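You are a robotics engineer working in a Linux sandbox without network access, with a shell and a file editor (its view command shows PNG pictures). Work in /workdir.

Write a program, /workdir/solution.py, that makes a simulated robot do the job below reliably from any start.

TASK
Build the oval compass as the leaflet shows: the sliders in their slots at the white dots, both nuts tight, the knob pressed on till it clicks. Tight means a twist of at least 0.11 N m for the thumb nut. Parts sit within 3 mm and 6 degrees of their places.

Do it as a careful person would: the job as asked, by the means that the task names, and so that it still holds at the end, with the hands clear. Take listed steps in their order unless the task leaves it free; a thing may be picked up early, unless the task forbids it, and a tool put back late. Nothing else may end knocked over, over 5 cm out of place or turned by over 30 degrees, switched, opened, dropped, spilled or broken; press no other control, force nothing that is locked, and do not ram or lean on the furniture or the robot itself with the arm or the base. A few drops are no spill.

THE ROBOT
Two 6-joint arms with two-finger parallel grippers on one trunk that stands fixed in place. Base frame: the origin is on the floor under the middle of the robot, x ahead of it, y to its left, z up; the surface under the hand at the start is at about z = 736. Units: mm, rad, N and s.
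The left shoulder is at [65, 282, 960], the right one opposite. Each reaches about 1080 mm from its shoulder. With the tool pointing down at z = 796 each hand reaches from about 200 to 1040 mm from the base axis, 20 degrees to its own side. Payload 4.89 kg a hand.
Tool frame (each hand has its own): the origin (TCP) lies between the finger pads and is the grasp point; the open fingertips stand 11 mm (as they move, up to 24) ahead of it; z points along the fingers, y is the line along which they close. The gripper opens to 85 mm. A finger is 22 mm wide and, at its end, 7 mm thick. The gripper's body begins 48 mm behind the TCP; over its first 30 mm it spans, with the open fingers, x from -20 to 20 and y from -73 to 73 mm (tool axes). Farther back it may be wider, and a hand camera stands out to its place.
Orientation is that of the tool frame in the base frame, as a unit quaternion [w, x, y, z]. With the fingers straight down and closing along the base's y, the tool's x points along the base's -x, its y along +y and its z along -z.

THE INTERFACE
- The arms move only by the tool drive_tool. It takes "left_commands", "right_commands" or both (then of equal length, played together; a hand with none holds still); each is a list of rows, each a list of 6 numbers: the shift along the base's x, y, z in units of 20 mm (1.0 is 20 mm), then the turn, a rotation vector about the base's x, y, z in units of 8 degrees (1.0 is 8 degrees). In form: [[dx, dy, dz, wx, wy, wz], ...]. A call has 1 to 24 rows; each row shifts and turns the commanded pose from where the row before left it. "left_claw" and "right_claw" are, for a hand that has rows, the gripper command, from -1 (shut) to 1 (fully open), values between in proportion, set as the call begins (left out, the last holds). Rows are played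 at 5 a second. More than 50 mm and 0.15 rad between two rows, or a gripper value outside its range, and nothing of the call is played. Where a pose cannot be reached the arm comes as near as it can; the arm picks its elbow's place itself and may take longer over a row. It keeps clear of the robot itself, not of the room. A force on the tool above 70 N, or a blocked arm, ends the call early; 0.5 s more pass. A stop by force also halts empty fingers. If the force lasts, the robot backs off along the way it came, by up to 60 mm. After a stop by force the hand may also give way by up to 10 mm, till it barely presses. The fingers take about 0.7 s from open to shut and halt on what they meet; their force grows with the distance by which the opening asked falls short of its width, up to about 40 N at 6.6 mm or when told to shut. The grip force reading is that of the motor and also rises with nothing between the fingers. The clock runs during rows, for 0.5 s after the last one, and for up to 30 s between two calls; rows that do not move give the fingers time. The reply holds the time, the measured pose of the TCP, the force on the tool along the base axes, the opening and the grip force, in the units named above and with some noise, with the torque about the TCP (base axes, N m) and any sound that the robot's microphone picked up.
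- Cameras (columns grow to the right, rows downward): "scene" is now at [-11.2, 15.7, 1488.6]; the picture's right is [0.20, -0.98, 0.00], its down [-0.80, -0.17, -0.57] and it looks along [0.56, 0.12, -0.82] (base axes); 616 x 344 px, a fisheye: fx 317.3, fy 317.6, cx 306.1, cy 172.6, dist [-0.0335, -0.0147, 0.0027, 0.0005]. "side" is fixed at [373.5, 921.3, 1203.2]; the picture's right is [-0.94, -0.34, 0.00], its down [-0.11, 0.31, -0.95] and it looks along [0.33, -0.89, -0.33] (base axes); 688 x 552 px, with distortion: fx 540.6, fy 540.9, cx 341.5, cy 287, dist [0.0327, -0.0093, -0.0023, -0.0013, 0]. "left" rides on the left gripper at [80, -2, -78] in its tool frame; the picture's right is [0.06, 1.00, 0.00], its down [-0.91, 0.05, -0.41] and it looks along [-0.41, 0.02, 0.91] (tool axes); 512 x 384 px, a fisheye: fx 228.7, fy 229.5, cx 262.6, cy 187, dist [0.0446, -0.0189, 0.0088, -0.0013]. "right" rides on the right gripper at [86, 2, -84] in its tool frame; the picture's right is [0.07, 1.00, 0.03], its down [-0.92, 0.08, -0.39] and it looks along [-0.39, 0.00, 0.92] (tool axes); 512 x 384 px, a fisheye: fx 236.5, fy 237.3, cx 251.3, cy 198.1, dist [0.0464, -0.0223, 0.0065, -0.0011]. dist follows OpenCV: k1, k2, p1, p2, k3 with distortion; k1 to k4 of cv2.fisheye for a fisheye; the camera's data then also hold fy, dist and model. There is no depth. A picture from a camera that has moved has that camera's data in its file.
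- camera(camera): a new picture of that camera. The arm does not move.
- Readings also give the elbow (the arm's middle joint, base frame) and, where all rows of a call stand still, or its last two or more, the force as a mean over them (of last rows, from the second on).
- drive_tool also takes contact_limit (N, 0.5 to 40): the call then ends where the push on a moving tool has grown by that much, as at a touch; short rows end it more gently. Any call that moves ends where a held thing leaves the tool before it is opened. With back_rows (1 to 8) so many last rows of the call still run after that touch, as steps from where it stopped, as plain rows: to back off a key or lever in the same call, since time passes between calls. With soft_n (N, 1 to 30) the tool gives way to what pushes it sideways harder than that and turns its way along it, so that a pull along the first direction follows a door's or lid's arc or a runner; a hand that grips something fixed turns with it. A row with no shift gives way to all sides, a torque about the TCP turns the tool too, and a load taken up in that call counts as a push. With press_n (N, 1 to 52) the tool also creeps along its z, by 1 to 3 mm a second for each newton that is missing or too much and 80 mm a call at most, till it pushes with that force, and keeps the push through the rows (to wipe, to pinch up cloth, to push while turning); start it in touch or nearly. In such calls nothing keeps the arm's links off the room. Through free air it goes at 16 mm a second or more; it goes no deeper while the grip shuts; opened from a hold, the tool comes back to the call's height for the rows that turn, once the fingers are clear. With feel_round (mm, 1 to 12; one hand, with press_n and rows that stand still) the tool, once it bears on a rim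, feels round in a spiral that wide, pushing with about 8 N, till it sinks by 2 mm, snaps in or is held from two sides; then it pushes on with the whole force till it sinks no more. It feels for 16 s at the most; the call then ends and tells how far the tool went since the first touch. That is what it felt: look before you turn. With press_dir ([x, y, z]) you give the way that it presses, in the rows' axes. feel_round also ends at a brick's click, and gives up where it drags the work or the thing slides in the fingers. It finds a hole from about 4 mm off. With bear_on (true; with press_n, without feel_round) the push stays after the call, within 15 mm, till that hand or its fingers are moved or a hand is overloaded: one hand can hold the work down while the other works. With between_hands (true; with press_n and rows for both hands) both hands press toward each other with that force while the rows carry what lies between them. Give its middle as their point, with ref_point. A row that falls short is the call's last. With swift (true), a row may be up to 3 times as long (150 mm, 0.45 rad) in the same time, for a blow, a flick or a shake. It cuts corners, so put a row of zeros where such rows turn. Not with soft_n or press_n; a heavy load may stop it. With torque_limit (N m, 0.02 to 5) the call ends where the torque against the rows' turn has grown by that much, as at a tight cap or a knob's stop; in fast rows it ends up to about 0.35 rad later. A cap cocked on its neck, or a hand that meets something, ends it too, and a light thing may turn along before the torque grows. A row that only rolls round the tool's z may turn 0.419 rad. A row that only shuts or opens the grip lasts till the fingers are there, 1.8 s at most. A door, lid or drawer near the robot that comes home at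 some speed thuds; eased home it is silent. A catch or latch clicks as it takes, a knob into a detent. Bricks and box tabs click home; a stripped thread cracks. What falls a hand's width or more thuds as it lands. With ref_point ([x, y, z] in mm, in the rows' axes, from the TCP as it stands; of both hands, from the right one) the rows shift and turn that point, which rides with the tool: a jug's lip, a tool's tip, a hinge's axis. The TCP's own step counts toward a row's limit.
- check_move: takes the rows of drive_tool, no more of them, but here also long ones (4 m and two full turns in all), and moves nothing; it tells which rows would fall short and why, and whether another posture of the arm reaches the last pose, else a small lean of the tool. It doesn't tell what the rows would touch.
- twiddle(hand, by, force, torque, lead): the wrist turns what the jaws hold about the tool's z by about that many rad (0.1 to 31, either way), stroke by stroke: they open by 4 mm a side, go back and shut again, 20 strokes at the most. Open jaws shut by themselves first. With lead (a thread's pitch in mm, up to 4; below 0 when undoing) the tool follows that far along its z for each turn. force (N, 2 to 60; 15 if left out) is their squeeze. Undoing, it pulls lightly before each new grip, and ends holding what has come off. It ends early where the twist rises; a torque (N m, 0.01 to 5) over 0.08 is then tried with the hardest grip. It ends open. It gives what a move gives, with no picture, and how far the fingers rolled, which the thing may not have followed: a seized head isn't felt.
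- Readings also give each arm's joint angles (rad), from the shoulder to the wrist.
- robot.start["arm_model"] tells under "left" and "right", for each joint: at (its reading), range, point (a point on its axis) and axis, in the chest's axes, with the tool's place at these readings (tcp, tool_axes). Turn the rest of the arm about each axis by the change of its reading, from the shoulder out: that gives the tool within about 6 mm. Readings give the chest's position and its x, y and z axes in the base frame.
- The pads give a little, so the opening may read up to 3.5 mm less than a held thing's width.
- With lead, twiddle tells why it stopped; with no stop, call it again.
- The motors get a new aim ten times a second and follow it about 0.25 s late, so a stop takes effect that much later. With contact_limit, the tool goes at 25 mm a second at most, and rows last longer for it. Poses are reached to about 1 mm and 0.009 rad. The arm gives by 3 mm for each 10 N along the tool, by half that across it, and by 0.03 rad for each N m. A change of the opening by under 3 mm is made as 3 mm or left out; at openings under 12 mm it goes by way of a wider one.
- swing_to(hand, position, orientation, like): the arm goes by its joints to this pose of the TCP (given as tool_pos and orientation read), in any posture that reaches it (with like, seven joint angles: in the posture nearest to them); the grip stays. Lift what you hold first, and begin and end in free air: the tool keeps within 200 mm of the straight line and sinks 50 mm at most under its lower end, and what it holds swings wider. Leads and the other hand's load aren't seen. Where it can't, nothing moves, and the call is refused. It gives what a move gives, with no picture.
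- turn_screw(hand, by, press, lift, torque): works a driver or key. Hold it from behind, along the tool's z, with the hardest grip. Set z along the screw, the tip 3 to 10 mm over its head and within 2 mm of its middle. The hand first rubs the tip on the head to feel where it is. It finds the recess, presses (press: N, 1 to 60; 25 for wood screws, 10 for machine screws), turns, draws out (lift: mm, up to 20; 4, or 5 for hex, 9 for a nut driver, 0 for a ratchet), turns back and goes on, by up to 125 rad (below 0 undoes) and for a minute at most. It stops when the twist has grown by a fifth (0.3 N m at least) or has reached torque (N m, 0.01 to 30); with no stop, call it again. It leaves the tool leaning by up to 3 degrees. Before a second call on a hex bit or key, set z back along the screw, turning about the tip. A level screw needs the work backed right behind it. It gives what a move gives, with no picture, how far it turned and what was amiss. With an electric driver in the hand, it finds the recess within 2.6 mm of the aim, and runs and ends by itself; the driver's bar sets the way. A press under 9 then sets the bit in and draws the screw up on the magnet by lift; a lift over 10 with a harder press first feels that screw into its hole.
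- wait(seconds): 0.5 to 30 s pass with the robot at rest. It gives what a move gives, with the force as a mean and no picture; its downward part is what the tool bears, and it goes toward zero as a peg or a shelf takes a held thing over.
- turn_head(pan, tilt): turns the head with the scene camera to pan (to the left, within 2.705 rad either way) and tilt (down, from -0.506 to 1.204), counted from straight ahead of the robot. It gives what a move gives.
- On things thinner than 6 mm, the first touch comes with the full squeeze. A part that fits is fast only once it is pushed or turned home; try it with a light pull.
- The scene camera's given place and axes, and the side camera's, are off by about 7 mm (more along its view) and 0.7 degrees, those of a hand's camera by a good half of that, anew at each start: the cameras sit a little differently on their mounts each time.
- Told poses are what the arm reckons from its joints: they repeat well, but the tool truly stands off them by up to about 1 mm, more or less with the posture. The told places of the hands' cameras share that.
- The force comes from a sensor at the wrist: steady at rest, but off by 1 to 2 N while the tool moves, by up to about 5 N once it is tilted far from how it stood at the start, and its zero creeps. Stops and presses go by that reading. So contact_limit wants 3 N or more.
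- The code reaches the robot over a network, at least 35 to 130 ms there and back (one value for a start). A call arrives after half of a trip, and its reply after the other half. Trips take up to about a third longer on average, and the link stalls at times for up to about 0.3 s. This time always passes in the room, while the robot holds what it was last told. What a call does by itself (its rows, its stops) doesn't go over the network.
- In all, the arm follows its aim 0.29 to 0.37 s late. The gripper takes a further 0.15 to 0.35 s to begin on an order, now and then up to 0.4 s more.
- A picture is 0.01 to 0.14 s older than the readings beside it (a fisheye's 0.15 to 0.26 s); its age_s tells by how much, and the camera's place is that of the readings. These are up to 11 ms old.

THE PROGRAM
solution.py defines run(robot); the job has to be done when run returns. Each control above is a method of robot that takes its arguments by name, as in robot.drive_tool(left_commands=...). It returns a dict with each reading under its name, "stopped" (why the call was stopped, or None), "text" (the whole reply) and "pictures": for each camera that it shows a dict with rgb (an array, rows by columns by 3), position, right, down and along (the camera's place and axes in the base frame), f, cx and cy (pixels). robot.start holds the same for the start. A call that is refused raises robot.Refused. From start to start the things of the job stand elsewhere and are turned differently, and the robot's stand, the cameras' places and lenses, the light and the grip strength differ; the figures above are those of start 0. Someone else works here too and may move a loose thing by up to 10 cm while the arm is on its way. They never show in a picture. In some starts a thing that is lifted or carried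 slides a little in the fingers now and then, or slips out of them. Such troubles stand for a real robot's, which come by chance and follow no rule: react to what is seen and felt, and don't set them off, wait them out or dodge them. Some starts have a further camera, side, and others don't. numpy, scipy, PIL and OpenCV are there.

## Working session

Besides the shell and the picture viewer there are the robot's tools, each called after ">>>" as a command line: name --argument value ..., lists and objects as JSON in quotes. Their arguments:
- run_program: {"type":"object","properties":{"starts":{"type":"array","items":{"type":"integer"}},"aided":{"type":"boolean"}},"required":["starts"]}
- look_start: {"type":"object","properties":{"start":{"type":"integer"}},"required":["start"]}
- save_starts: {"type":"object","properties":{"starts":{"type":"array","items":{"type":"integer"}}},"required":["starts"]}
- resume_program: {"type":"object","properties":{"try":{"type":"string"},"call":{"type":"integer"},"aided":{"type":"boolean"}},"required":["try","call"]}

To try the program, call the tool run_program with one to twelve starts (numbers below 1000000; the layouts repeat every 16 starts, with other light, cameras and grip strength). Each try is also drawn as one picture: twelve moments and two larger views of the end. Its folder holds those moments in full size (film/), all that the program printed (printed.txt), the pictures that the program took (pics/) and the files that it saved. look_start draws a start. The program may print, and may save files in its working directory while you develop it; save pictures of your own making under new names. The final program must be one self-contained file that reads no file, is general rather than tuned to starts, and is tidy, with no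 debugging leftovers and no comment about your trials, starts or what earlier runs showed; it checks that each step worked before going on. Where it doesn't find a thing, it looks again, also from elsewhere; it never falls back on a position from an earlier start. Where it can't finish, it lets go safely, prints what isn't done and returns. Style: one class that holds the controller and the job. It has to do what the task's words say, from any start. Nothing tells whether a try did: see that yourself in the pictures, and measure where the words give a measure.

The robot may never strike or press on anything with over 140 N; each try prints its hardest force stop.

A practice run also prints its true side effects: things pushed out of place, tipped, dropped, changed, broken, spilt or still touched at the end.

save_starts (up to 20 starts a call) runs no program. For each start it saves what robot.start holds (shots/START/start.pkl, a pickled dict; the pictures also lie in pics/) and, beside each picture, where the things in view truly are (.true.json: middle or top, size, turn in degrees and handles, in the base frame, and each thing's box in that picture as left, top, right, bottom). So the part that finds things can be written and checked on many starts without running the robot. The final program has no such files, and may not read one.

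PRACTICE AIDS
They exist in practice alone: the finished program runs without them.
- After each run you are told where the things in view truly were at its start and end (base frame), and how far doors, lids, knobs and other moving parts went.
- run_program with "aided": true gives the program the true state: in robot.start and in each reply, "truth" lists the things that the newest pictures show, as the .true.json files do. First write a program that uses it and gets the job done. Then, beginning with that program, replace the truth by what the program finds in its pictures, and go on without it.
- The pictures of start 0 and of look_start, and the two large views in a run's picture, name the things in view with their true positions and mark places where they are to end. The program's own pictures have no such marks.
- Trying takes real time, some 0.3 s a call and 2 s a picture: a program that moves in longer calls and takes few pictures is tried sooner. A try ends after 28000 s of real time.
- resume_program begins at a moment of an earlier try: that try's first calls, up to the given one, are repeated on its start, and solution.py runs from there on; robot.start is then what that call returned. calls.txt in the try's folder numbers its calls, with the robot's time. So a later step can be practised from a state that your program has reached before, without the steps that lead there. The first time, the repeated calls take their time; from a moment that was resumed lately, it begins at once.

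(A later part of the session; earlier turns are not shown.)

View /workdir/tmp/scenes0.png

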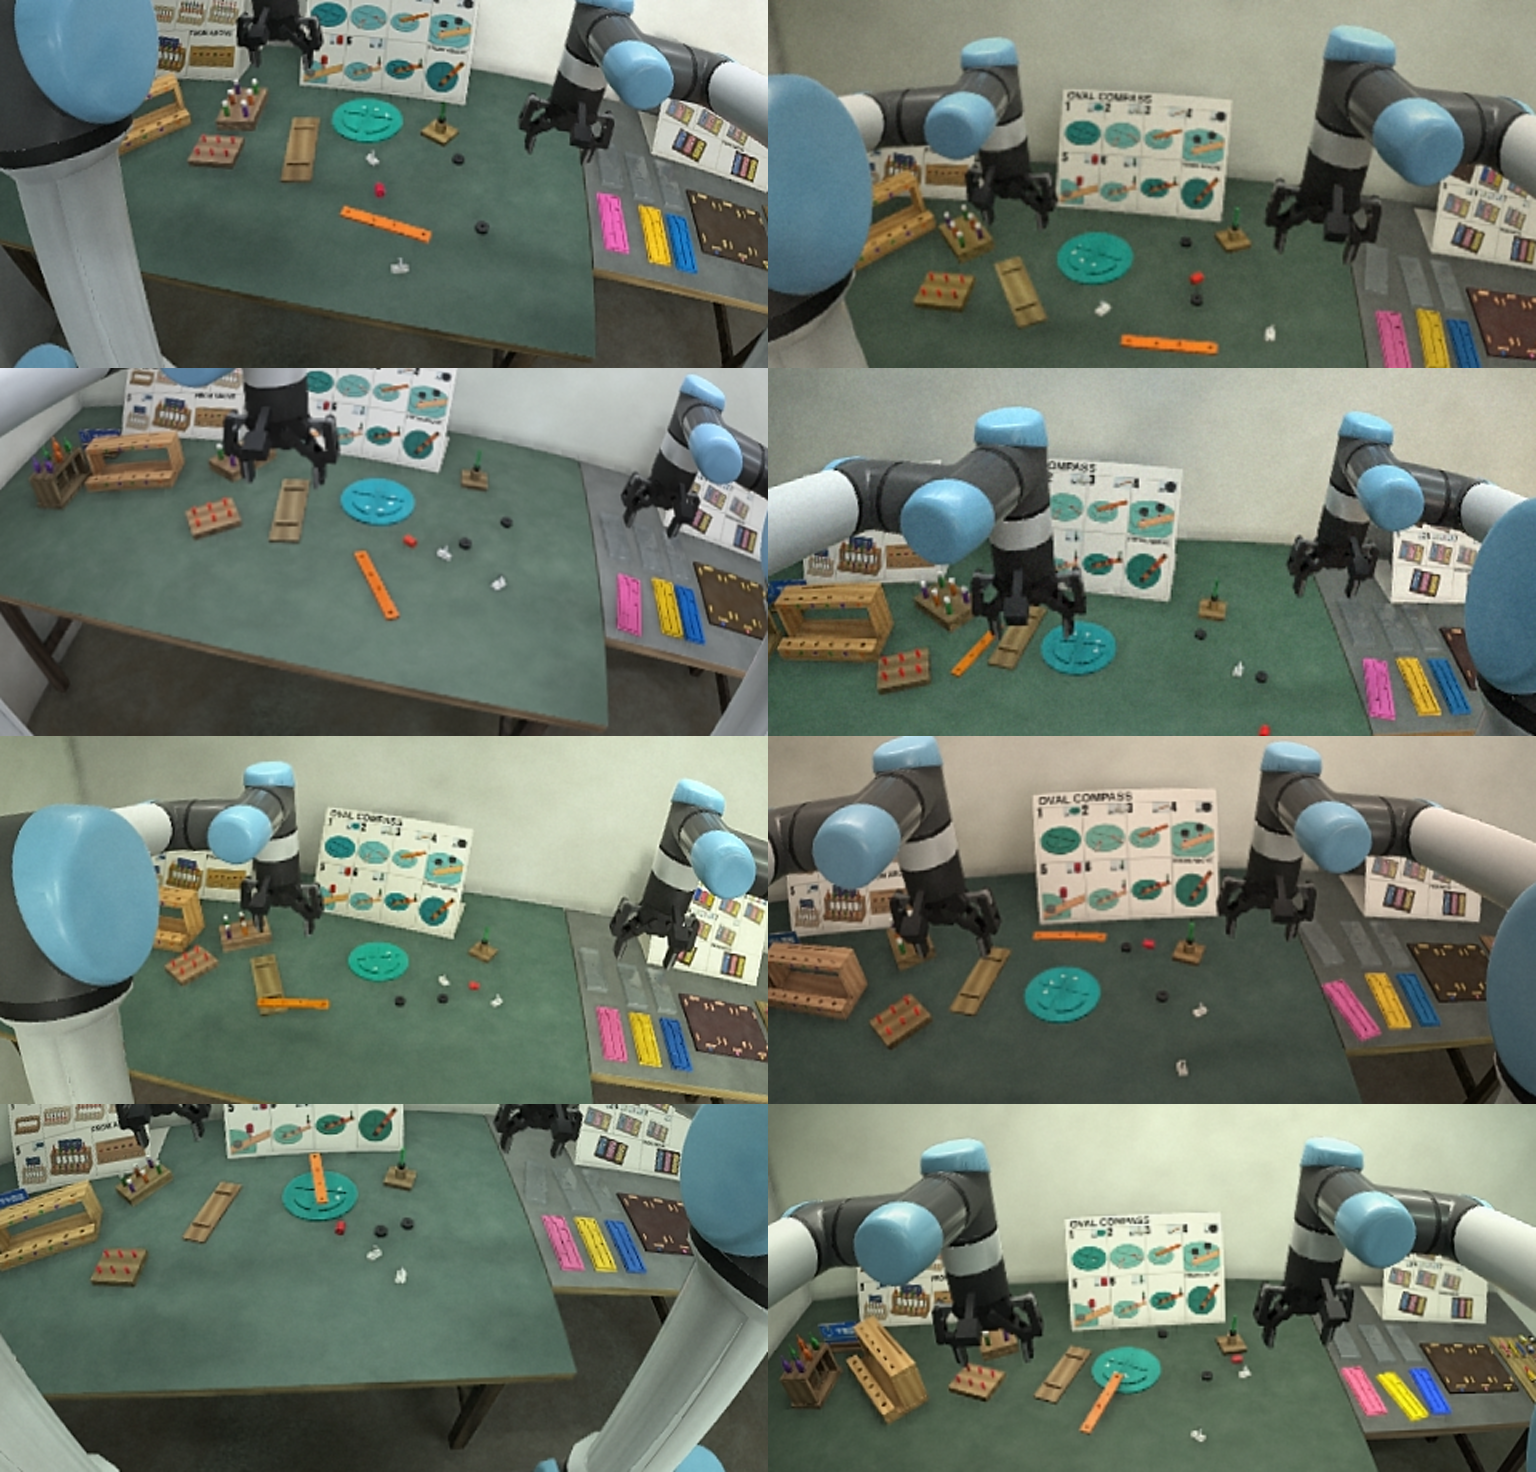

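View /workdir/tmp/scenes1.png

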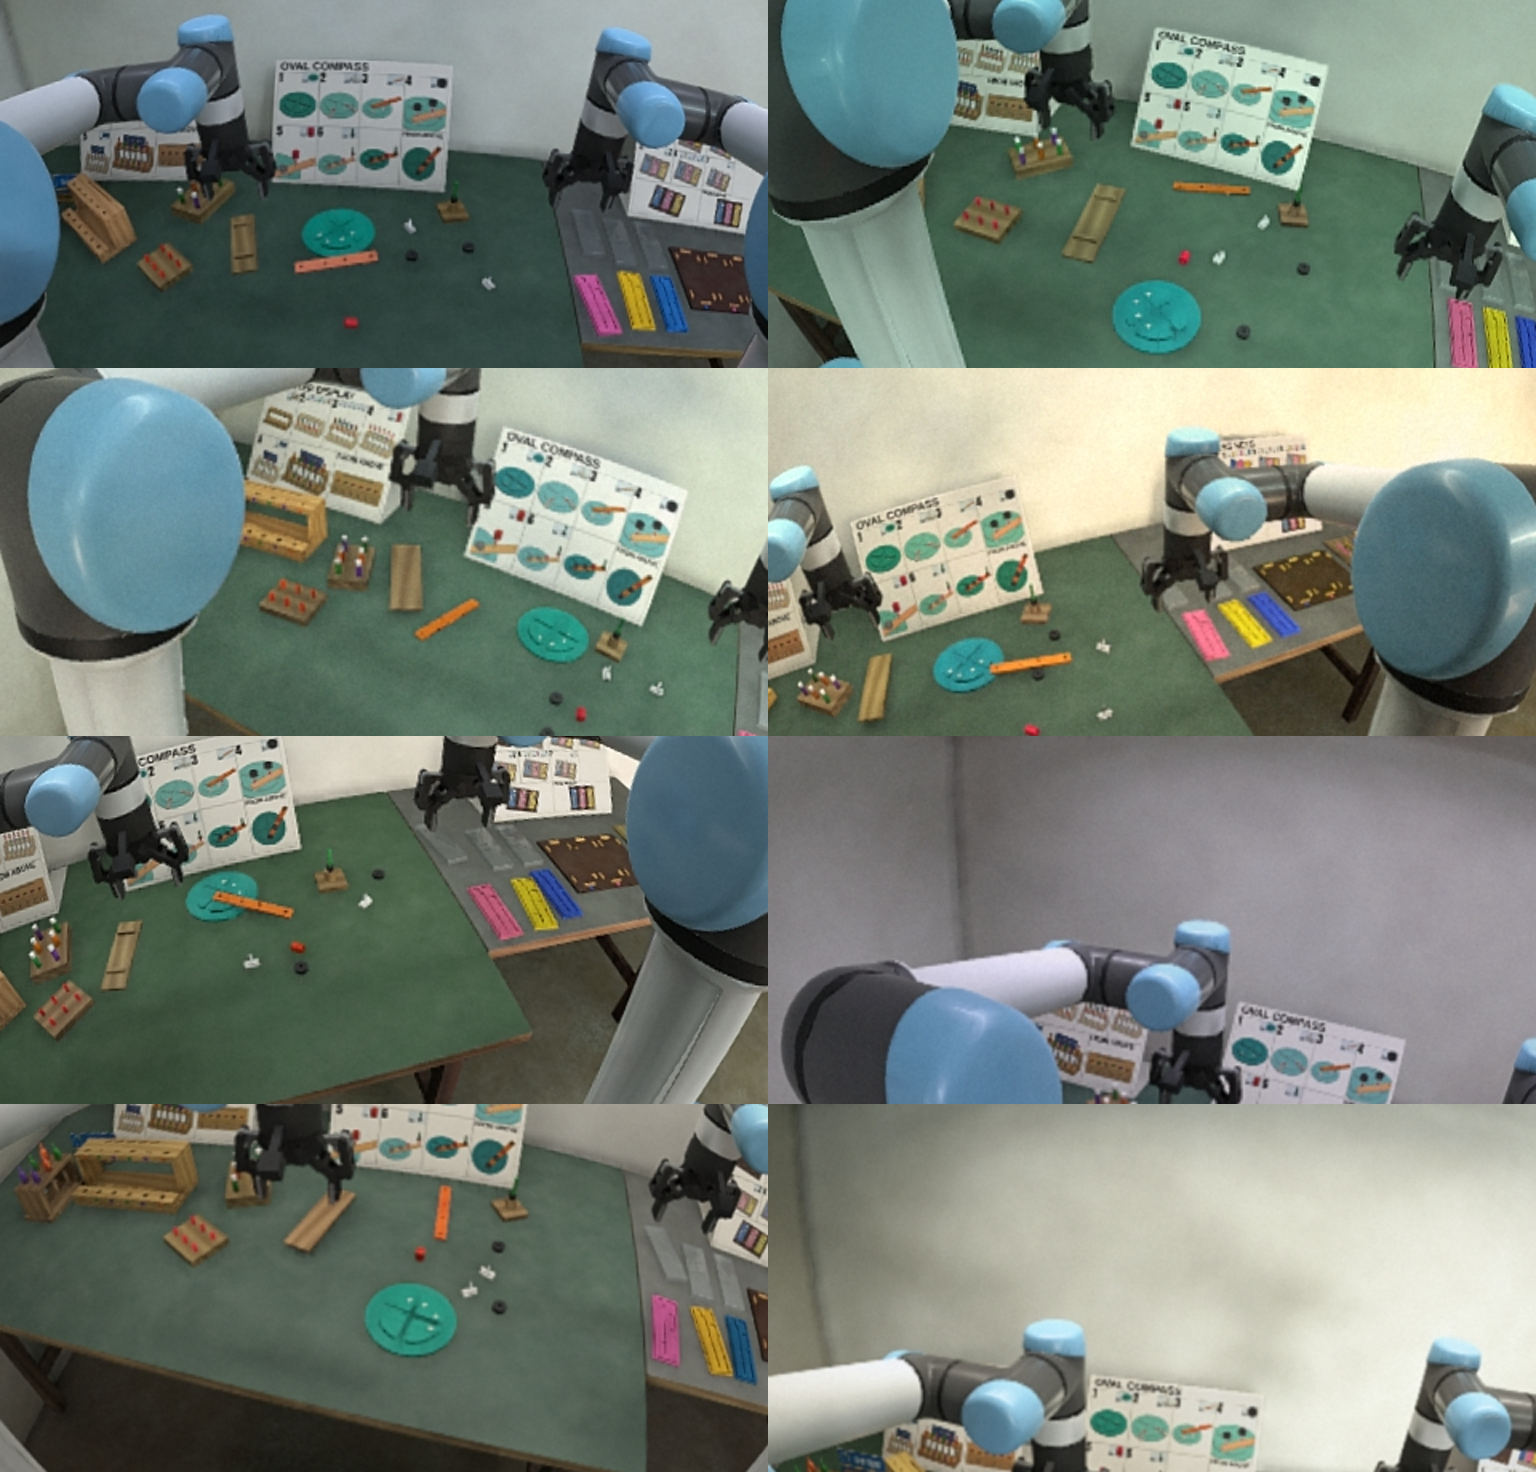

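>>> look_start --start 8

```text
time: 0.0
left_tool_pos: [647.9, 250.2, 1008.5]
left_orientation: [0.0, 0.0, 1.0, 0.0]
left_ft_force: [0.0, 0.0, 0.0]
left_moment: [0.0, 0.0, 0.0]
left_finger_gap: 85.1
left_finger_force: 0.0
left_joint angles: [0.061, 0.293, 0.0, 1.58, 1.871, 1.571, 0.061]
left_elbow: [181.9, 406.0, 1367.2]
right_tool_pos: [633.8, -319.7, 1015.5]
right_orientation: [0.001, -0.003, 1.0, -0.002]
right_ft_force: [0.0, 0.0, 0.0]
right_moment: [0.0, 0.0, 0.0]
right_finger_gap: 85.1
right_finger_force: 0.1
right_joint angles: [-0.058, 0.22, 0.0, 1.655, 1.876, 1.574, -0.063]
right_elbow: [152.9, -418.1, 1374.8]
chest position: [-0.2, -0.2, 960.2]
chest axes: [[1.0, 0.0005, 0.0], [-0.0005, 1.0, 0.0], [0.0, 0.0, 1.0]]
head pan, tilt: [0.026, 0.84]
pictures: runs/002_start8/pics/000_scene.png, runs/002_start8/pics/000_right.png, runs/002_start8/pics/000_left.png, runs/002_start8/pics/000_side.png
```

```bash
cd /workdir; cat > lib0.py <<'E'
import numpy as np, cv2, pickle, json
from scipy.spatial.transform import Rotation as Rot
DOWN=np.diag([-1.,1.,-1.])
def rz(a): return Rot.from_euler('z',a,degrees=True).as_matrix()
def ry(a): return Rot.from_euler('y',a,degrees=True).as_matrix()
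def rx(a): return Rot.from_euler('x',a,degrees=True).as_matrix()
def q2m(q): return Rot.from_quat([q[1],q[2],q[3],q[0]]).as_matrix()
class C:
    def __init__(s,robot):
        s.r=robot; s.s=robot.start; s.n=0
    def pose(s,h): return np.array(s.s[h+'_tool_pos'],float), q2m(s.s[h+'_orientation'])
    def go(s,h,p,R,claw=None,step=40,**kw):
        p0,R0=s.pose(h)
        d=np.array(p,float)-p0; w=Rot.from_matrix(R@R0.T).as_rotvec()
        n=max(1,int(np.ceil(max(np.linalg.norm(d)/step,np.linalg.norm(w)/0.14))))
        row=list(d/n/20)+list(np.degrees(w)/n/8)
        rows=[row]*n
        while rows:
            a={h+'_commands':[[float(x) for x in r] for r in rows[:24]]}
            if claw is not None:a[h+'_claw']=claw
            s.s=s.r.drive_tool(**a,**kw); rows=rows[24:]
            if s.s['stopped']: print('STOP',s.s['stopped']);break
        return s.s
    def pic(s,c,name):
        s.s=s.r.wait(seconds=0.5)
        r=s.r.camera(camera=c)
        pickle.dump(r,open(name+'.pkl','wb'))
        return r
E
cat lib0.py > solution.py; cat >> solution.py <<'E'
def run(robot):
    c=C(robot)
    print(robot.start.keys())
    r=c.go('right',[600,-350,1050],DOWN)
    print(r['text']); print(r.keys(), r['pictures'].keys() if 'pictures' in r else None)
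    R=ry(-35)@DOWN
    for i,(y,z,x) in enumerate([(200,930,900),(290,900,1020),(120,900,1020),(290,830,990),(120,850,990)]):
        r=c.go('left',[x,y,z],R)
        print(r['text'])
        r=c.pic('left',f'leaf{i}')
    print(r['text'],r.keys())
    c.go('left',[850,200,900],DOWN)
    for i,p in enumerate([(940,199,830),(778,159,800),(690,127,785),(620,100,800),(631,-87,785),(880,25,850)]):
        p0,_=c.pose('left')
        c.go('left',[p0[0],p0[1],870],DOWN)
        c.go('left',[p[0],p[1],870],DOWN)
        r=c.go('left',p,DOWN)
        print(r['text'])
        c.pic('left',f'part{i}')
    c.go('left',[700,300,1000],DOWN)
E
```

```text
(no output)
```

>>> run_program --starts '[0]' --aided true

```text
start 0: the program ran to its end; ended at 54 s after 48 calls; force stops 0; side effects: none; picture: runs/003_start0/film.png
truly, at the start (base frame, mm): slotted disc middle [915.0, 199.0, 744.0], turned -2.0 degrees; stud slider middle [778.0, 159.0, 751.0], turned -134.0 degrees; stud slider middle [506.0, 56.0, 751.0], turned 107.0 degrees; drawing arm middle [604.0, 100.0, 745.0], turned -100.0 degrees; collared pencil middle [904.0, 25.0, 792.0], turned -118.0 degrees; thumb nut middle [817.0, -25.0, 743.0], turned 115.0 degrees; thumb nut middle [631.0, -87.0, 743.0], turned -121.0 degrees; guide knob middle [686.0, 127.0, 745.0], turned -164.0 degrees; arm rest middle [786.0, 323.0, 744.0], turned -80.0 degrees; stem cap middle [719.0, 476.0, 762.0], turned -87.0 degrees; stem cap middle [763.0, 478.0, 762.0], turned -87.0 degrees; stem cap middle [717.0, 512.0, 762.0], turned -87.0 degrees; set case middle [726.0, -381.0, 740.0], turned -89.0 degrees; stem cap middle [761.0, 514.0, 762.0], turned -87.0 degrees; lead tube middle [853.0,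 480.0, 778.0], turned -85.0 degrees; peg block middle [739.0, 513.0, 747.0], turned -87.0 degrees
truly, at the end (base frame, mm): slotted disc middle [915.0, 199.0, 744.0], turned -2.0 degrees; stud slider middle [778.0, 159.0, 751.0], turned -134.0 degrees; stud slider middle [506.0, 56.0, 751.0], turned 107.0 degrees; drawing arm middle [604.0, 100.0, 745.0], turned -100.0 degrees; collared pencil middle [904.0, 25.0, 792.0], turned -118.0 degrees; thumb nut middle [817.0, -25.0, 743.0], turned 115.0 degrees; thumb nut middle [631.0, -87.0, 743.0], turned -121.0 degrees; guide knob middle [686.0, 127.0, 745.0], turned -164.0 degrees; arm rest middle [786.0, 323.0, 744.0], turned -80.0 degrees; stem cap middle [719.0, 476.0, 762.0], turned -87.0 degrees; stem cap middle [763.0, 478.0, 762.0], turned -87.0 degrees; stem cap middle [717.0, 512.0, 762.0], turned -87.0 degrees; lead tube middle [853.0, 480.0, 778.0], turned -85.0 degrees; stem cap middle [761.0, 514.0, 762.0], turned -87.0 degrees; peg block middle [739.0, 513.0, 747.0], turned -87.0 degrees; set case middle [726.0, -381.0, 740.0], turned -89.0 degrees
, 0.1, 960.0]
chest axes: [[1.0, 0.0, -0.0001], [0.0, 1.0, 0.0], [0.0001, 0.0, 1.0]]
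head pan, tilt: [0.206, 0.965]
time: 38.1
left_tool_pos: [620.4, 99.8, 800.2]
left_orientation: [0.002, 0.0, 1.0, -0.001]
left_ft_force: [0.2, 0.1, 0.5]
left_moment: [-0.01, 0.01, 0.01]
left_finger_gap: 85.2
left_finger_force: 0.1
left_joint angles: [0.309, 0.609, 0.0, 1.71, 2.323, 1.571, 0.309]
left_elbow: [288.9, 338.9, 1308.9]
right_tool_pos: [599.7, -350.0, 1049.7]
right_orientation: [-0.001, 0.0, 1.0, 0.0]
right_ft_force: [0.1, -0.3, 0.2]
right_moment: [0.02, 0.03, -0.01]
right_finger_gap: 85.2
right_finger_force: 0.0
right_joint angles: [-0.12, 0.11, 0.0, 1.695, 1.803, 1.571, -0.12]
right_elbow: [107.0, -418.8, 1382.2]
left joints allow a turn about the tool's z of: [3.316, -2.618]
chest position: [-0.1, 0.1, 960.0]
chest axes: [[1.0, 0.0, 0.0], [0.0, 1.0, 0.0], [0.0, 0.0, 1.0]]
head pan, tilt: [0.206, 0.965]
time: 44.0
left_tool_pos: [631.6, -86.5, 785.3]
left_orientation: [0.003, 0.0, 1.0, -0.001]
left_ft_force: [0.3, -0.2, 0.9]
left_moment: [0.01, 0.03, 0.01]
left_finger_gap: 85.2
left_finger_force: 0.0
left_joint angles: [0.55, 0.855, 0.0, 1.286, 2.147, 1.573, 0.55]
left_elbow: [330.2, 247.0, 1238.9]
right_tool_pos: [599.8, -350.0, 1049.7]
right_orientation: [-0.001, 0.0, 1.0, 0.0]
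right_ft_force: [-0.4, -0.1, -0.4]
right_moment: [0.0, -0.03, 0.0]
right_finger_gap: 85.2
right_finger_force: 0.0
right_joint angles: [-0.12, 0.11, 0.0, 1.695, 1.803, 1.571, -0.12]
right_elbow: [107.0, -418.8, 1382.2]
left joints allow a turn about the tool's z of: [3.491, -2.443]
chest position: [-0.1, 0.1, 960.0]
chest axes: [[1.0, 0.0, 0.0], [0.0, 1.0, 0.0], [0.0, 0.0, 1.0]]
head pan, tilt: [0.206, 0.965]
time: 50.1
left_tool_pos: [879.8, 25.0, 850.5]
left_orientation: [0.004, 0.0, 1.0, -0.002]
left_ft_force: [0.8, 0.0, 0.1]
left_moment: [-0.01, 0.09, 0.02]
left_finger_gap: 85.2
left_finger_force: 0.1
left_joint angles: [0.3, 1.272, 0.0, 0.279, 1.56, 1.569, 0.3]
left_elbow: [446.0, 293.0, 1085.0]
right_tool_pos: [599.8, -350.1, 1049.7]
right_orientation: [-0.001, 0.0, 1.0, 0.0]
right_ft_force: [0.1, -0.3, 0.1]
right_moment: [0.03, 0.03, -0.02]
right_finger_gap: 85.2
right_finger_force: 0.0
right_joint angles: [-0.12, 0.11, 0.0, 1.695, 1.803, 1.571, -0.12]
right_elbow: [107.0, -418.8, 1382.2]
left joints allow a turn about the tool's z of: [3.316, -2.618]
chest position: [-0.1, 0.1, 960.0]
chest axes: [[1.0, 0.0, 0.0], [0.0, 1.0, 0.0], [0.0, 0.0, 1.0]]
head pan, tilt: [0.206, 0.965]
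```

```bash
cd /workdir; ls runs/003_start0 runs/003_start0/pics; head -c 3500 runs/003_start0/printed.txt; echo ....; head -c 2500 runs/003_start0/calls.txt
```

```text
runs/003_start0:
calls.txt
film
film.png
leaf0.pkl
leaf1.pkl
leaf2.pkl
leaf3.pkl
leaf4.pkl
part0.pkl
part1.pkl
part2.pkl
part3.pkl
part4.pkl
part5.pkl
pics
printed.txt
solution.py

runs/003_start0/pics:
000_left.json
000_left.png
000_right.json
000_right.png
000_scene.json
000_scene.png
000_side.json
000_side.png
005_left.json
005_left.png
008_left.json
008_left.png
012_left.json
012_left.png
015_left.json
015_left.png
019_left.json
019_left.png
026_left.json
026_left.png
032_left.json
032_left.png
038_left.json
038_left.png
044_left.json
044_left.png
050_left.json
050_left.png
056_left.json
056_left.png
dict_keys(['stopped', 'text', 'time', 'left_tool_pos', 'left_orientation', 'left_ft_force', 'left_moment', 'left_finger_gap', 'left_finger_force', 'left_joint angles', 'left_elbow', 'right_tool_pos', 'right_orientation', 'right_ft_force', 'right_moment', 'right_finger_gap', 'right_finger_force', 'right_joint angles', 'right_elbow', 'chest position', 'chest axes', 'head pan, tilt', 'truth', 'pictures', 'arm_model'])
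time: 1.8
left_tool_pos: [688.8, 306.6, 1028.9]
left_orientation: [0.0, 0.001, 1.0, 0.0]
left_ft_force: [0.1, -0.4, 0.1]
left_moment: [0.04, 0.02, 0.0]
left_finger_gap: 85.2
left_finger_force: 0.0
left_joint angles: [-0.033, 0.344, 0.0, 1.457, 1.799, 1.571, -0.037]
left_elbow: [202.8, 417.9, 1360.1]
right_tool_pos: [599.5, -350.2, 1049.7]
right_orientation: [0.0, 0.0, 1.0, 0.002]
right_ft_force: [0.1, -0.4, 0.3]
right_moment: [0.04, 0.04, -0.02]
right_finger_gap: 85.2
right_finger_force: 0.1
right_joint angles: [-0.122, 0.108, 0.0, 1.696, 1.803, 1.567, -0.122]
right_elbow: [105.9, -419.2, 1383.0]
right joints allow a turn about the tool's z of: [3.142, -2.793]
chest position: [-0.1, -0.0, 960.0]
chest axes: [[1.0, -0.0001, 0.0], [0.0001, 1.0, 0.0001], [0.0, -0.0001, 1.0]]
head pan, tilt: [0.206, 0.965]
dict_keys(['stopped', 'text', 'time', 'left_tool_pos', 'left_orientation', 'left_ft_force', 'left_moment', 'left_finger_gap', 'left_finger_force', 'left_joint angles', 'left_elbow', 'right_tool_pos', 'right_orientation', 'right_ft_force', 'right_moment', 'right_finger_gap', 'right_finger_force', 'right_joint angles', 'right_elbow', "right joints allow a turn about the tool's z of", 'chest position', 'chest axes', 'head pan, tilt', 'truth', 'pictures']) dict_keys([])
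time: 4.1
left_tool_pos: [900.1, 200.1, 930.0]
left_orientation: [0.299, -0.001, 0.954, -0.001]
left_ft_force: [1.2, -0.5, -0.5]
left_moment: [0.03, 0.06, 0.03]
left_finger_gap: 85.2
left_finger_force: 0.1
left_joint angles: [0.12, 0.778, 0.0, 1.302, 2.684, 1.639, 0.101]
left_elbow: [354.9, 377.0, 1263.2]
right_tool_pos: [599.7, -350.0, 1049.6]
right_orientation: [-0.001, 0.0, 1.0, 0.0]
right_ft_force: [-0.1, -0.1, 0.3]
right_moment: [0.0, -0.02, -0.02]
right_finger_gap: 85.2
right_finger_force: 0.0
right_joint angles: [-0.12, 0.11, 0.0, 1.695, 1.803, 1.571, -0.12]
right_elbow: [107.0, -418.8, 1382.2]
left joints allow a turn about the tool's z of: [3.142, -2.967]
chest position: [0.0, 0.2, 960.0]
chest axes: [[1.0, -0.0001, -0.0001], [0.0001, 1.0, -0.0001], [0.0001, 0.0001, 1.0]]
head pan, tilt: [0.206, 0.965]
time: 6.9
left_tool_pos: [1019.6, 290.5, 900.1]
left_orientation: [0.299, 0.0, 0.954, 0.001]
left_ft_force: [1.2, -0.6, -0.4]
left_moment: [0.04, 0.1, 0.02]
left_finger_gap: 85.2
left_finger_force: 0.0
left_joint angles: [-0.005, 1.049, 0.0, 0.859, 2.517, 1.569, -0.005]
left_elbow: [429.2, 414.9, 1172.0]
right_tool_pos: [599.9, -349.6, 1049.6]
right_orientation: [0.0, 0.0, 1.0, 0.0]
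right_ft_force: [-0.3, 0.1, 0.6]
right_moment: [-0.03, -0.03, -0.02]
right_finger_gap: 85.2
right_finger_force: 0.1
right_joint angles: [-0.12, 0.11, 0.0, 1.695, 1.803, 1.571, -0.12]
right_elbow: [107.0, -418.8, 1382.2]
left joints allow a turn about the tool's z of: [2.967, -2.967]
chest position: [-0.1, 0.2, 960.0]
chest axes: [[1.0, 0.0001, 0.0], [-0.0001, 1.0, 0.0], [0.0, 0.0, 1.0]]
head pan, tilt: [0.206, 0.965]
time: 10.0
left_tool_pos: [1020.6, 119.9, 900.4]
left_orientation: [0.3, 0.004, 0.954, 0.0]
left_ft_force: [1.3, -0.1, -0.3]
left_moment: [-0.03, 0.15, -0.01]
left_fi....
1 1.8 s drive_tool
2 4.1 s drive_tool
3 5.2 s wait
4 5.3 s camera
5 6.9 s drive_tool
6 8.1 s wait
7 8.2 s camera
8 10.0 s drive_tool
9 11.1 s wait
10 11.2 s camera
11 13.0 s drive_tool
12 14.1 s wait
13 14.2 s camera
14 16.0 s drive_tool
15 17.1 s wait
16 17.3 s camera
17 19.2 s drive_tool
18 20.2 s drive_tool
19 21.6 s drive_tool
20 22.6 s drive_tool
21 23.7 s wait
22 23.8 s camera
23 24.8 s drive_tool
24 26.6 s drive_tool
25 27.8 s drive_tool
26 28.9 s wait
27 29.0 s camera
28 30.3 s drive_tool
29 31.7 s drive_tool
30 33.1 s drive_tool
31 34.2 s wait
32 34.3 s camera
33 35.7 s drive_tool
34 36.9 s drive_tool
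35 38.1 s drive_tool
36 39.2 s wait
37 39.4 s camera
38 40.6 s drive_tool
39 42.5 s drive_tool
40 44.0 s drive_tool
41 45.0 s wait
42 45.1 s camera
43 46.6 s drive_tool
44 49.0 s drive_tool
45 50.1 s drive_tool
46 51.3 s wait
47 51.4 s camera
48 54.4 s drive_tool
```

View /workdir/runs/003_start0/film.png

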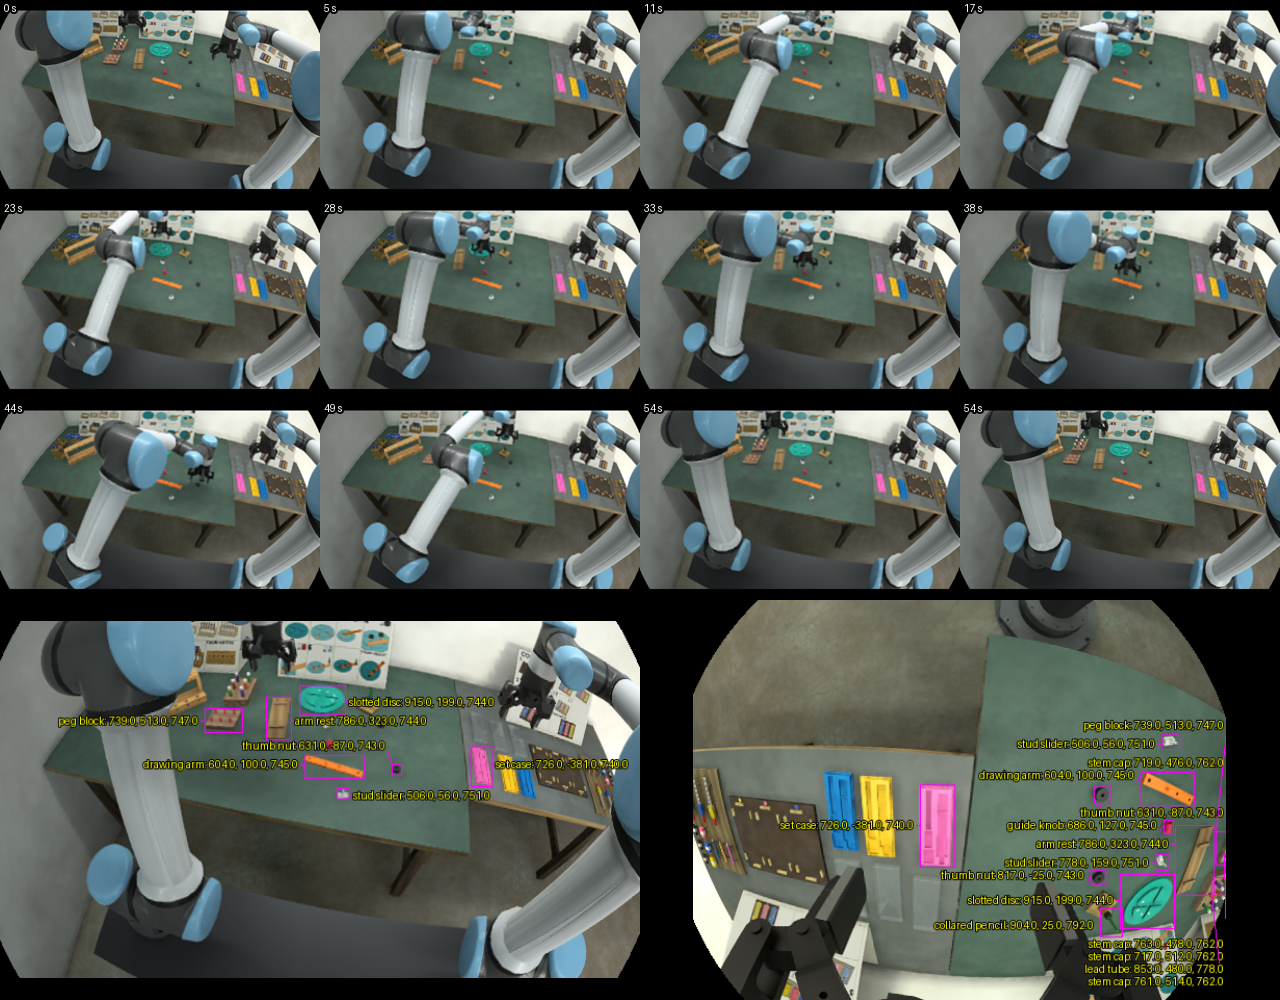

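```bash
cd /workdir; python3 -c "
import cv2,numpy as np
d='runs/003_start0/pics/'
ims=[cv2.resize(cv2.imread(d+f'{n:03d}_left.png')[::-1,::-1],None,fx=1.6,fy=1.6,interpolation=cv2.INTER_CUBIC) for n in (8,12,15,19)]
cv2.imwrite('tmp/a.png',np.vstack([np.hstack(ims[:2]),np.hstack(ims[2:])]))
ims=[cv2.resize(cv2.imread(d+f'{n:03d}_left.png')[::-1,::-1][40:340,56:456],None,fx=1.6,fy=1.6,interpolation=cv2.INTER_CUBIC) for n in (26,32,38,44,50,56)]
cv2.imwrite('tmp/b.png',np.vstack([np.hstack(ims[:3]),np.hstack(ims[3:])]))
"
```

```text
(no output)
```

View /workdir/tmp/a.png

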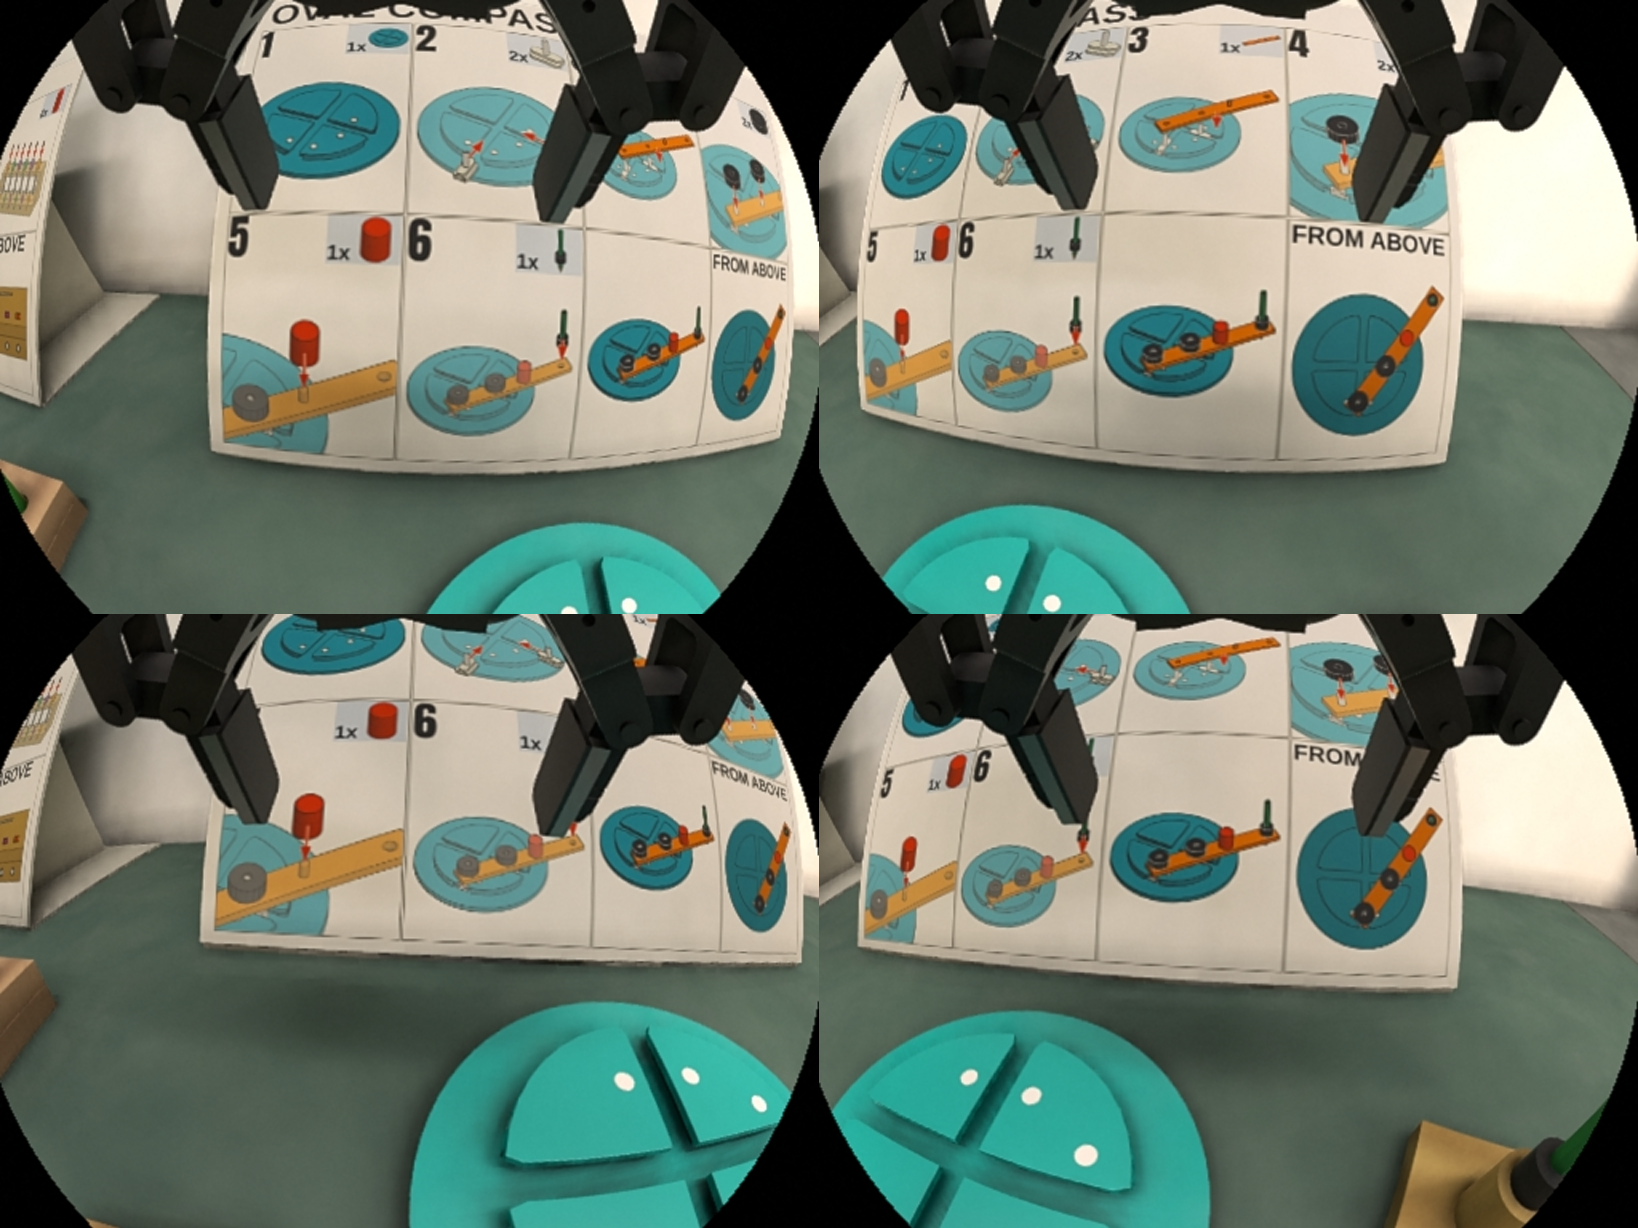

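View /workdir/tmp/b.png

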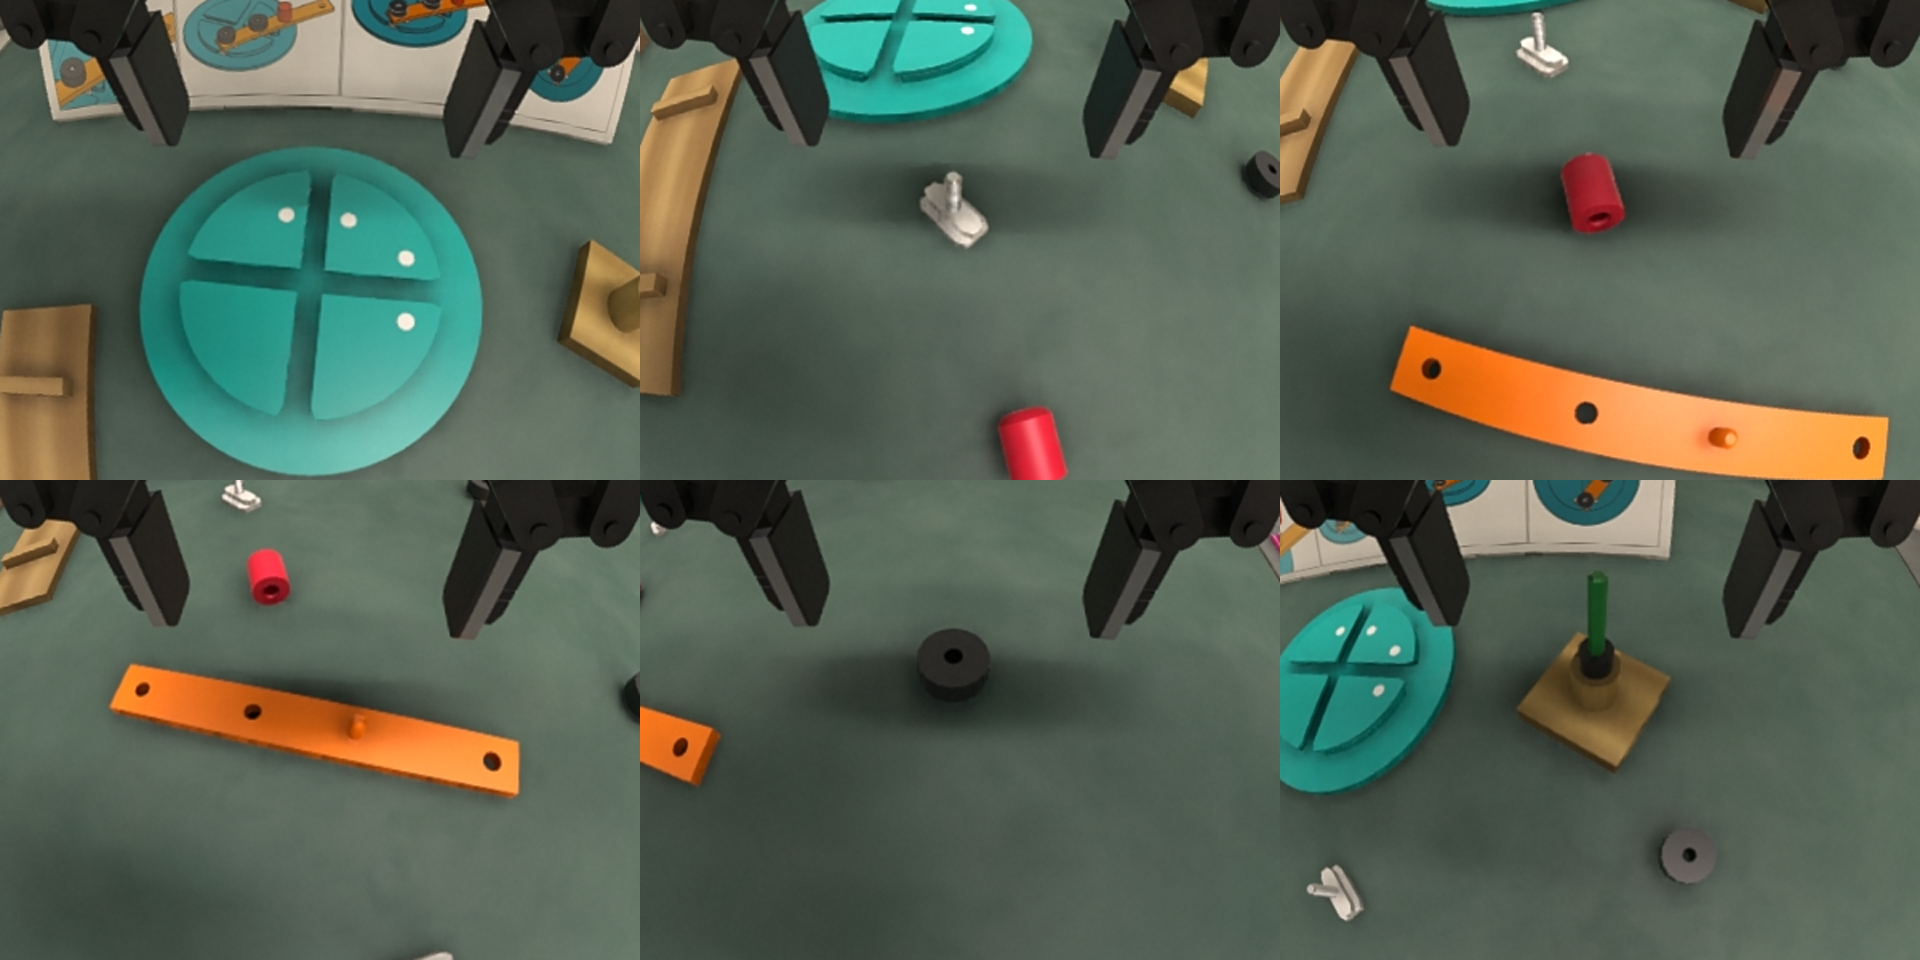

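```bash
cd /workdir; cat > tmp/cam.py <<'E'
import numpy as np, cv2, json
class Cam:
    def __init__(s,d,rgb=None):
        s.p=np.array(d['position'],float)
        M=np.array([d['right'],d['down'],d['along']],float).T
        u,_,vt=np.linalg.svd(M); s.R=u@vt
        s.f=d['f'];s.fy=d.get('fy',s.f);s.cx=d['cx'];s.cy=d['cy'];s.k=np.array(d['dist'],float);s.model=d['model']
        s.rgb=rgb if rgb is not None else d.get('rgb')
    def proj(s,P):
        P=np.asarray(P,float); c=(P-s.p)@s.R
        if s.model=='fisheye':
            r=np.hypot(c[...,0],c[...,1])+1e-9; t=np.arctan2(r,c[...,2]); t2=t*t
            td=t*(1+t2*(s.k[0]+t2*(s.k[1]+t2*(s.k[2]+t2*s.k[3]))))
            return np.stack([s.cx+s.f*td*c[...,0]/r,s.cy+s.fy*td*c[...,1]/r],-1)
        x=c[...,0]/c[...,2];y=c[...,1]/c[...,2];r2=x*x+y*y;k=s.k
        g=1+k[0]*r2+k[1]*r2*r2
        return np.stack([s.cx+s.f*(x*g+2*k[2]*x*y+k[3]*(r2+2*x*x)),s.cy+s.fy*(y*g+k[2]*(r2+2*y*y)+2*k[3]*x*y)],-1)
    def ray(s,uv):
        uv=np.asarray(uv,float); x=(uv[...,0]-s.cx)/s.f;y=(uv[...,1]-s.cy)/s.fy
        td=np.hypot(x,y)+1e-12;t=td.copy()
        for _ in range(10):
            t2=t*t;t=td/(1+t2*(s.k[0]+t2*(s.k[1]+t2*(s.k[2]+t2*s.k[3]))))
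        return np.stack([np.sin(t)*x/td,np.sin(t)*y/td,np.cos(t)],-1)@s.R.T
    def onz(s,uv,z):
        d=s.ray(uv); return s.p+d*((z-s.p[2])/d[...,2])[...,None]
    def virt(s,target,fov_mm,n=500,up=(0,0,1)):
        a=np.array(target,float)-s.p;D=np.linalg.norm(a);a/=D
        r=np.cross(a,up);r/=np.linalg.norm(r);d=np.cross(a,r)
        g=(np.arange(n)-(n-1)/2)/n*fov_mm
        P=np.array(target)+g[None,:,None]*r+g[:,None,None]*d
        uv=s.proj(P).astype(np.float32)
        return cv2.remap(s.rgb,uv[...,0],uv[...,1],cv2.INTER_CUBIC)
    def top(s,c,fov_mm,n=500):
        g=(np.arange(n)-(n-1)/2)/n*fov_mm
        P=np.array(c)+g[None,:,None]*np.array([0,-1.,0])+g[:,None,None]*np.array([-1.,0,0])
        uv=s.proj(P).astype(np.float32)
        return cv2.remap(s.rgb,uv[...,0],uv[...,1],cv2.INTER_CUBIC)
def load(path):
    path=path.replace('.png','')
    return Cam(json.load(open(path+'.json')),cv2.imread(path+'.png')[...,::-1].copy())
def save(name,ims,cols=3):
    ims=list(ims)
    while len(ims)%cols: ims.append(np.zeros_like(ims[0]))
    cv2.imwrite(name,np.vstack([np.hstack(ims[i:i+cols]) for i in range(0,len(ims),cols)])[...,::-1])
E
cat lib0.py > solution.py; cat >> solution.py <<'E'
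def run(robot):
    c=C(robot)
    r=c.go('right',[600,-350,1050],DOWN)
    R=ry(-55)@DOWN
    for i,(y,z,x) in enumerate([(230,990,1070),(130,990,1070),(80,880,1030)]):
        r=c.go('left',[x,y,z],R)
        r=c.pic('left',f'leaf{i}')
    c.go('left',[850,200,900],R)
    R=ry(-50)@DOWN
    for i,p in enumerate([(905,203,800),(830,159,800),(730,135,800),(660,70,800),(680,-87,800),(550,65,800),(870,25,860)]):
        p0,_=c.pose('left')
        c.go('left',[p0[0],p0[1],870],R)
        c.go('left',[p[0],p[1],870],R)
        r=c.go('left',p,R,step=20,contact_limit=5)
        print(r['left_tool_pos'],r['stopped'])
        c.pic('left',f'part{i}')
    c.go('left',[700,300,1000],DOWN)
E
```

```text
(no output)
```

>>> run_program --starts '[0]' --aided true

```text
start 0: the program ran to its end; ended at 68 s after 47 calls; force stops 0; side effects: none; picture: runs/004_start0/film.png
truly, at the start (base frame, mm): slotted disc middle [915.0, 199.0, 744.0], turned -2.0 degrees; stud slider middle [778.0, 159.0, 751.0], turned -134.0 degrees; stud slider middle [506.0, 56.0, 751.0], turned 107.0 degrees; drawing arm middle [604.0, 100.0, 745.0], turned -100.0 degrees; collared pencil middle [904.0, 25.0, 792.0], turned -118.0 degrees; thumb nut middle [817.0, -25.0, 743.0], turned 115.0 degrees; thumb nut middle [631.0, -87.0, 743.0], turned -121.0 degrees; guide knob middle [686.0, 127.0, 745.0], turned -164.0 degrees; arm rest middle [786.0, 323.0, 744.0], turned -80.0 degrees; stem cap middle [719.0, 476.0, 762.0], turned -87.0 degrees; stem cap middle [763.0, 478.0, 762.0], turned -87.0 degrees; stem cap middle [717.0, 512.0, 762.0], turned -87.0 degrees; set case middle [726.0, -381.0, 740.0], turned -89.0 degrees; stem cap middle [761.0, 514.0, 762.0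], turned -87.0 degrees; lead tube middle [853.0, 480.0, 778.0], turned -85.0 degrees; peg block middle [739.0, 513.0, 747.0], turned -87.0 degrees
truly, at the end (base frame, mm): slotted disc middle [915.0, 199.0, 744.0], turned -2.0 degrees; stud slider middle [778.0, 159.0, 751.0], turned -134.0 degrees; stud slider middle [506.0, 56.0, 751.0], turned 107.0 degrees; drawing arm middle [604.0, 100.0, 745.0], turned -100.0 degrees; collared pencil middle [904.0, 25.0, 792.0], turned -118.0 degrees; thumb nut middle [817.0, -25.0, 743.0], turned 115.0 degrees; thumb nut middle [631.0, -87.0, 743.0], turned -121.0 degrees; guide knob middle [686.0, 127.0, 745.0], turned -164.0 degrees; arm rest middle [786.0, 323.0, 744.0], turned -80.0 degrees; stem cap middle [719.0, 476.0, 762.0], turned -87.0 degrees; stem cap middle [763.0, 478.0, 762.0], turned -87.0 degrees; stem cap middle [717.0, 512.0, 762.0], turned -87.0 degrees; lead tube middle [853.0, 480.0, 778.0], turned -85.0 degrees; stem cap middle [761.0, 514.0, 762.0], turned -87.0 degrees; peg block middle [739.0, 513.0, 747.0], turned -87.0 degrees; set case middle [726.0, -381.0, 740.0], turned -89.0 degrees
[906.1, 203.4, 800.0] None
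[830.2, 159.7, 800.3] None
[730.9, 134.9, 799.8] None
[659.8, 69.7, 799.6] None
[679.9, -87.0, 799.9] None
[550.0, 65.4, 800.3] None
[869.7, 24.9, 860.5] None
```

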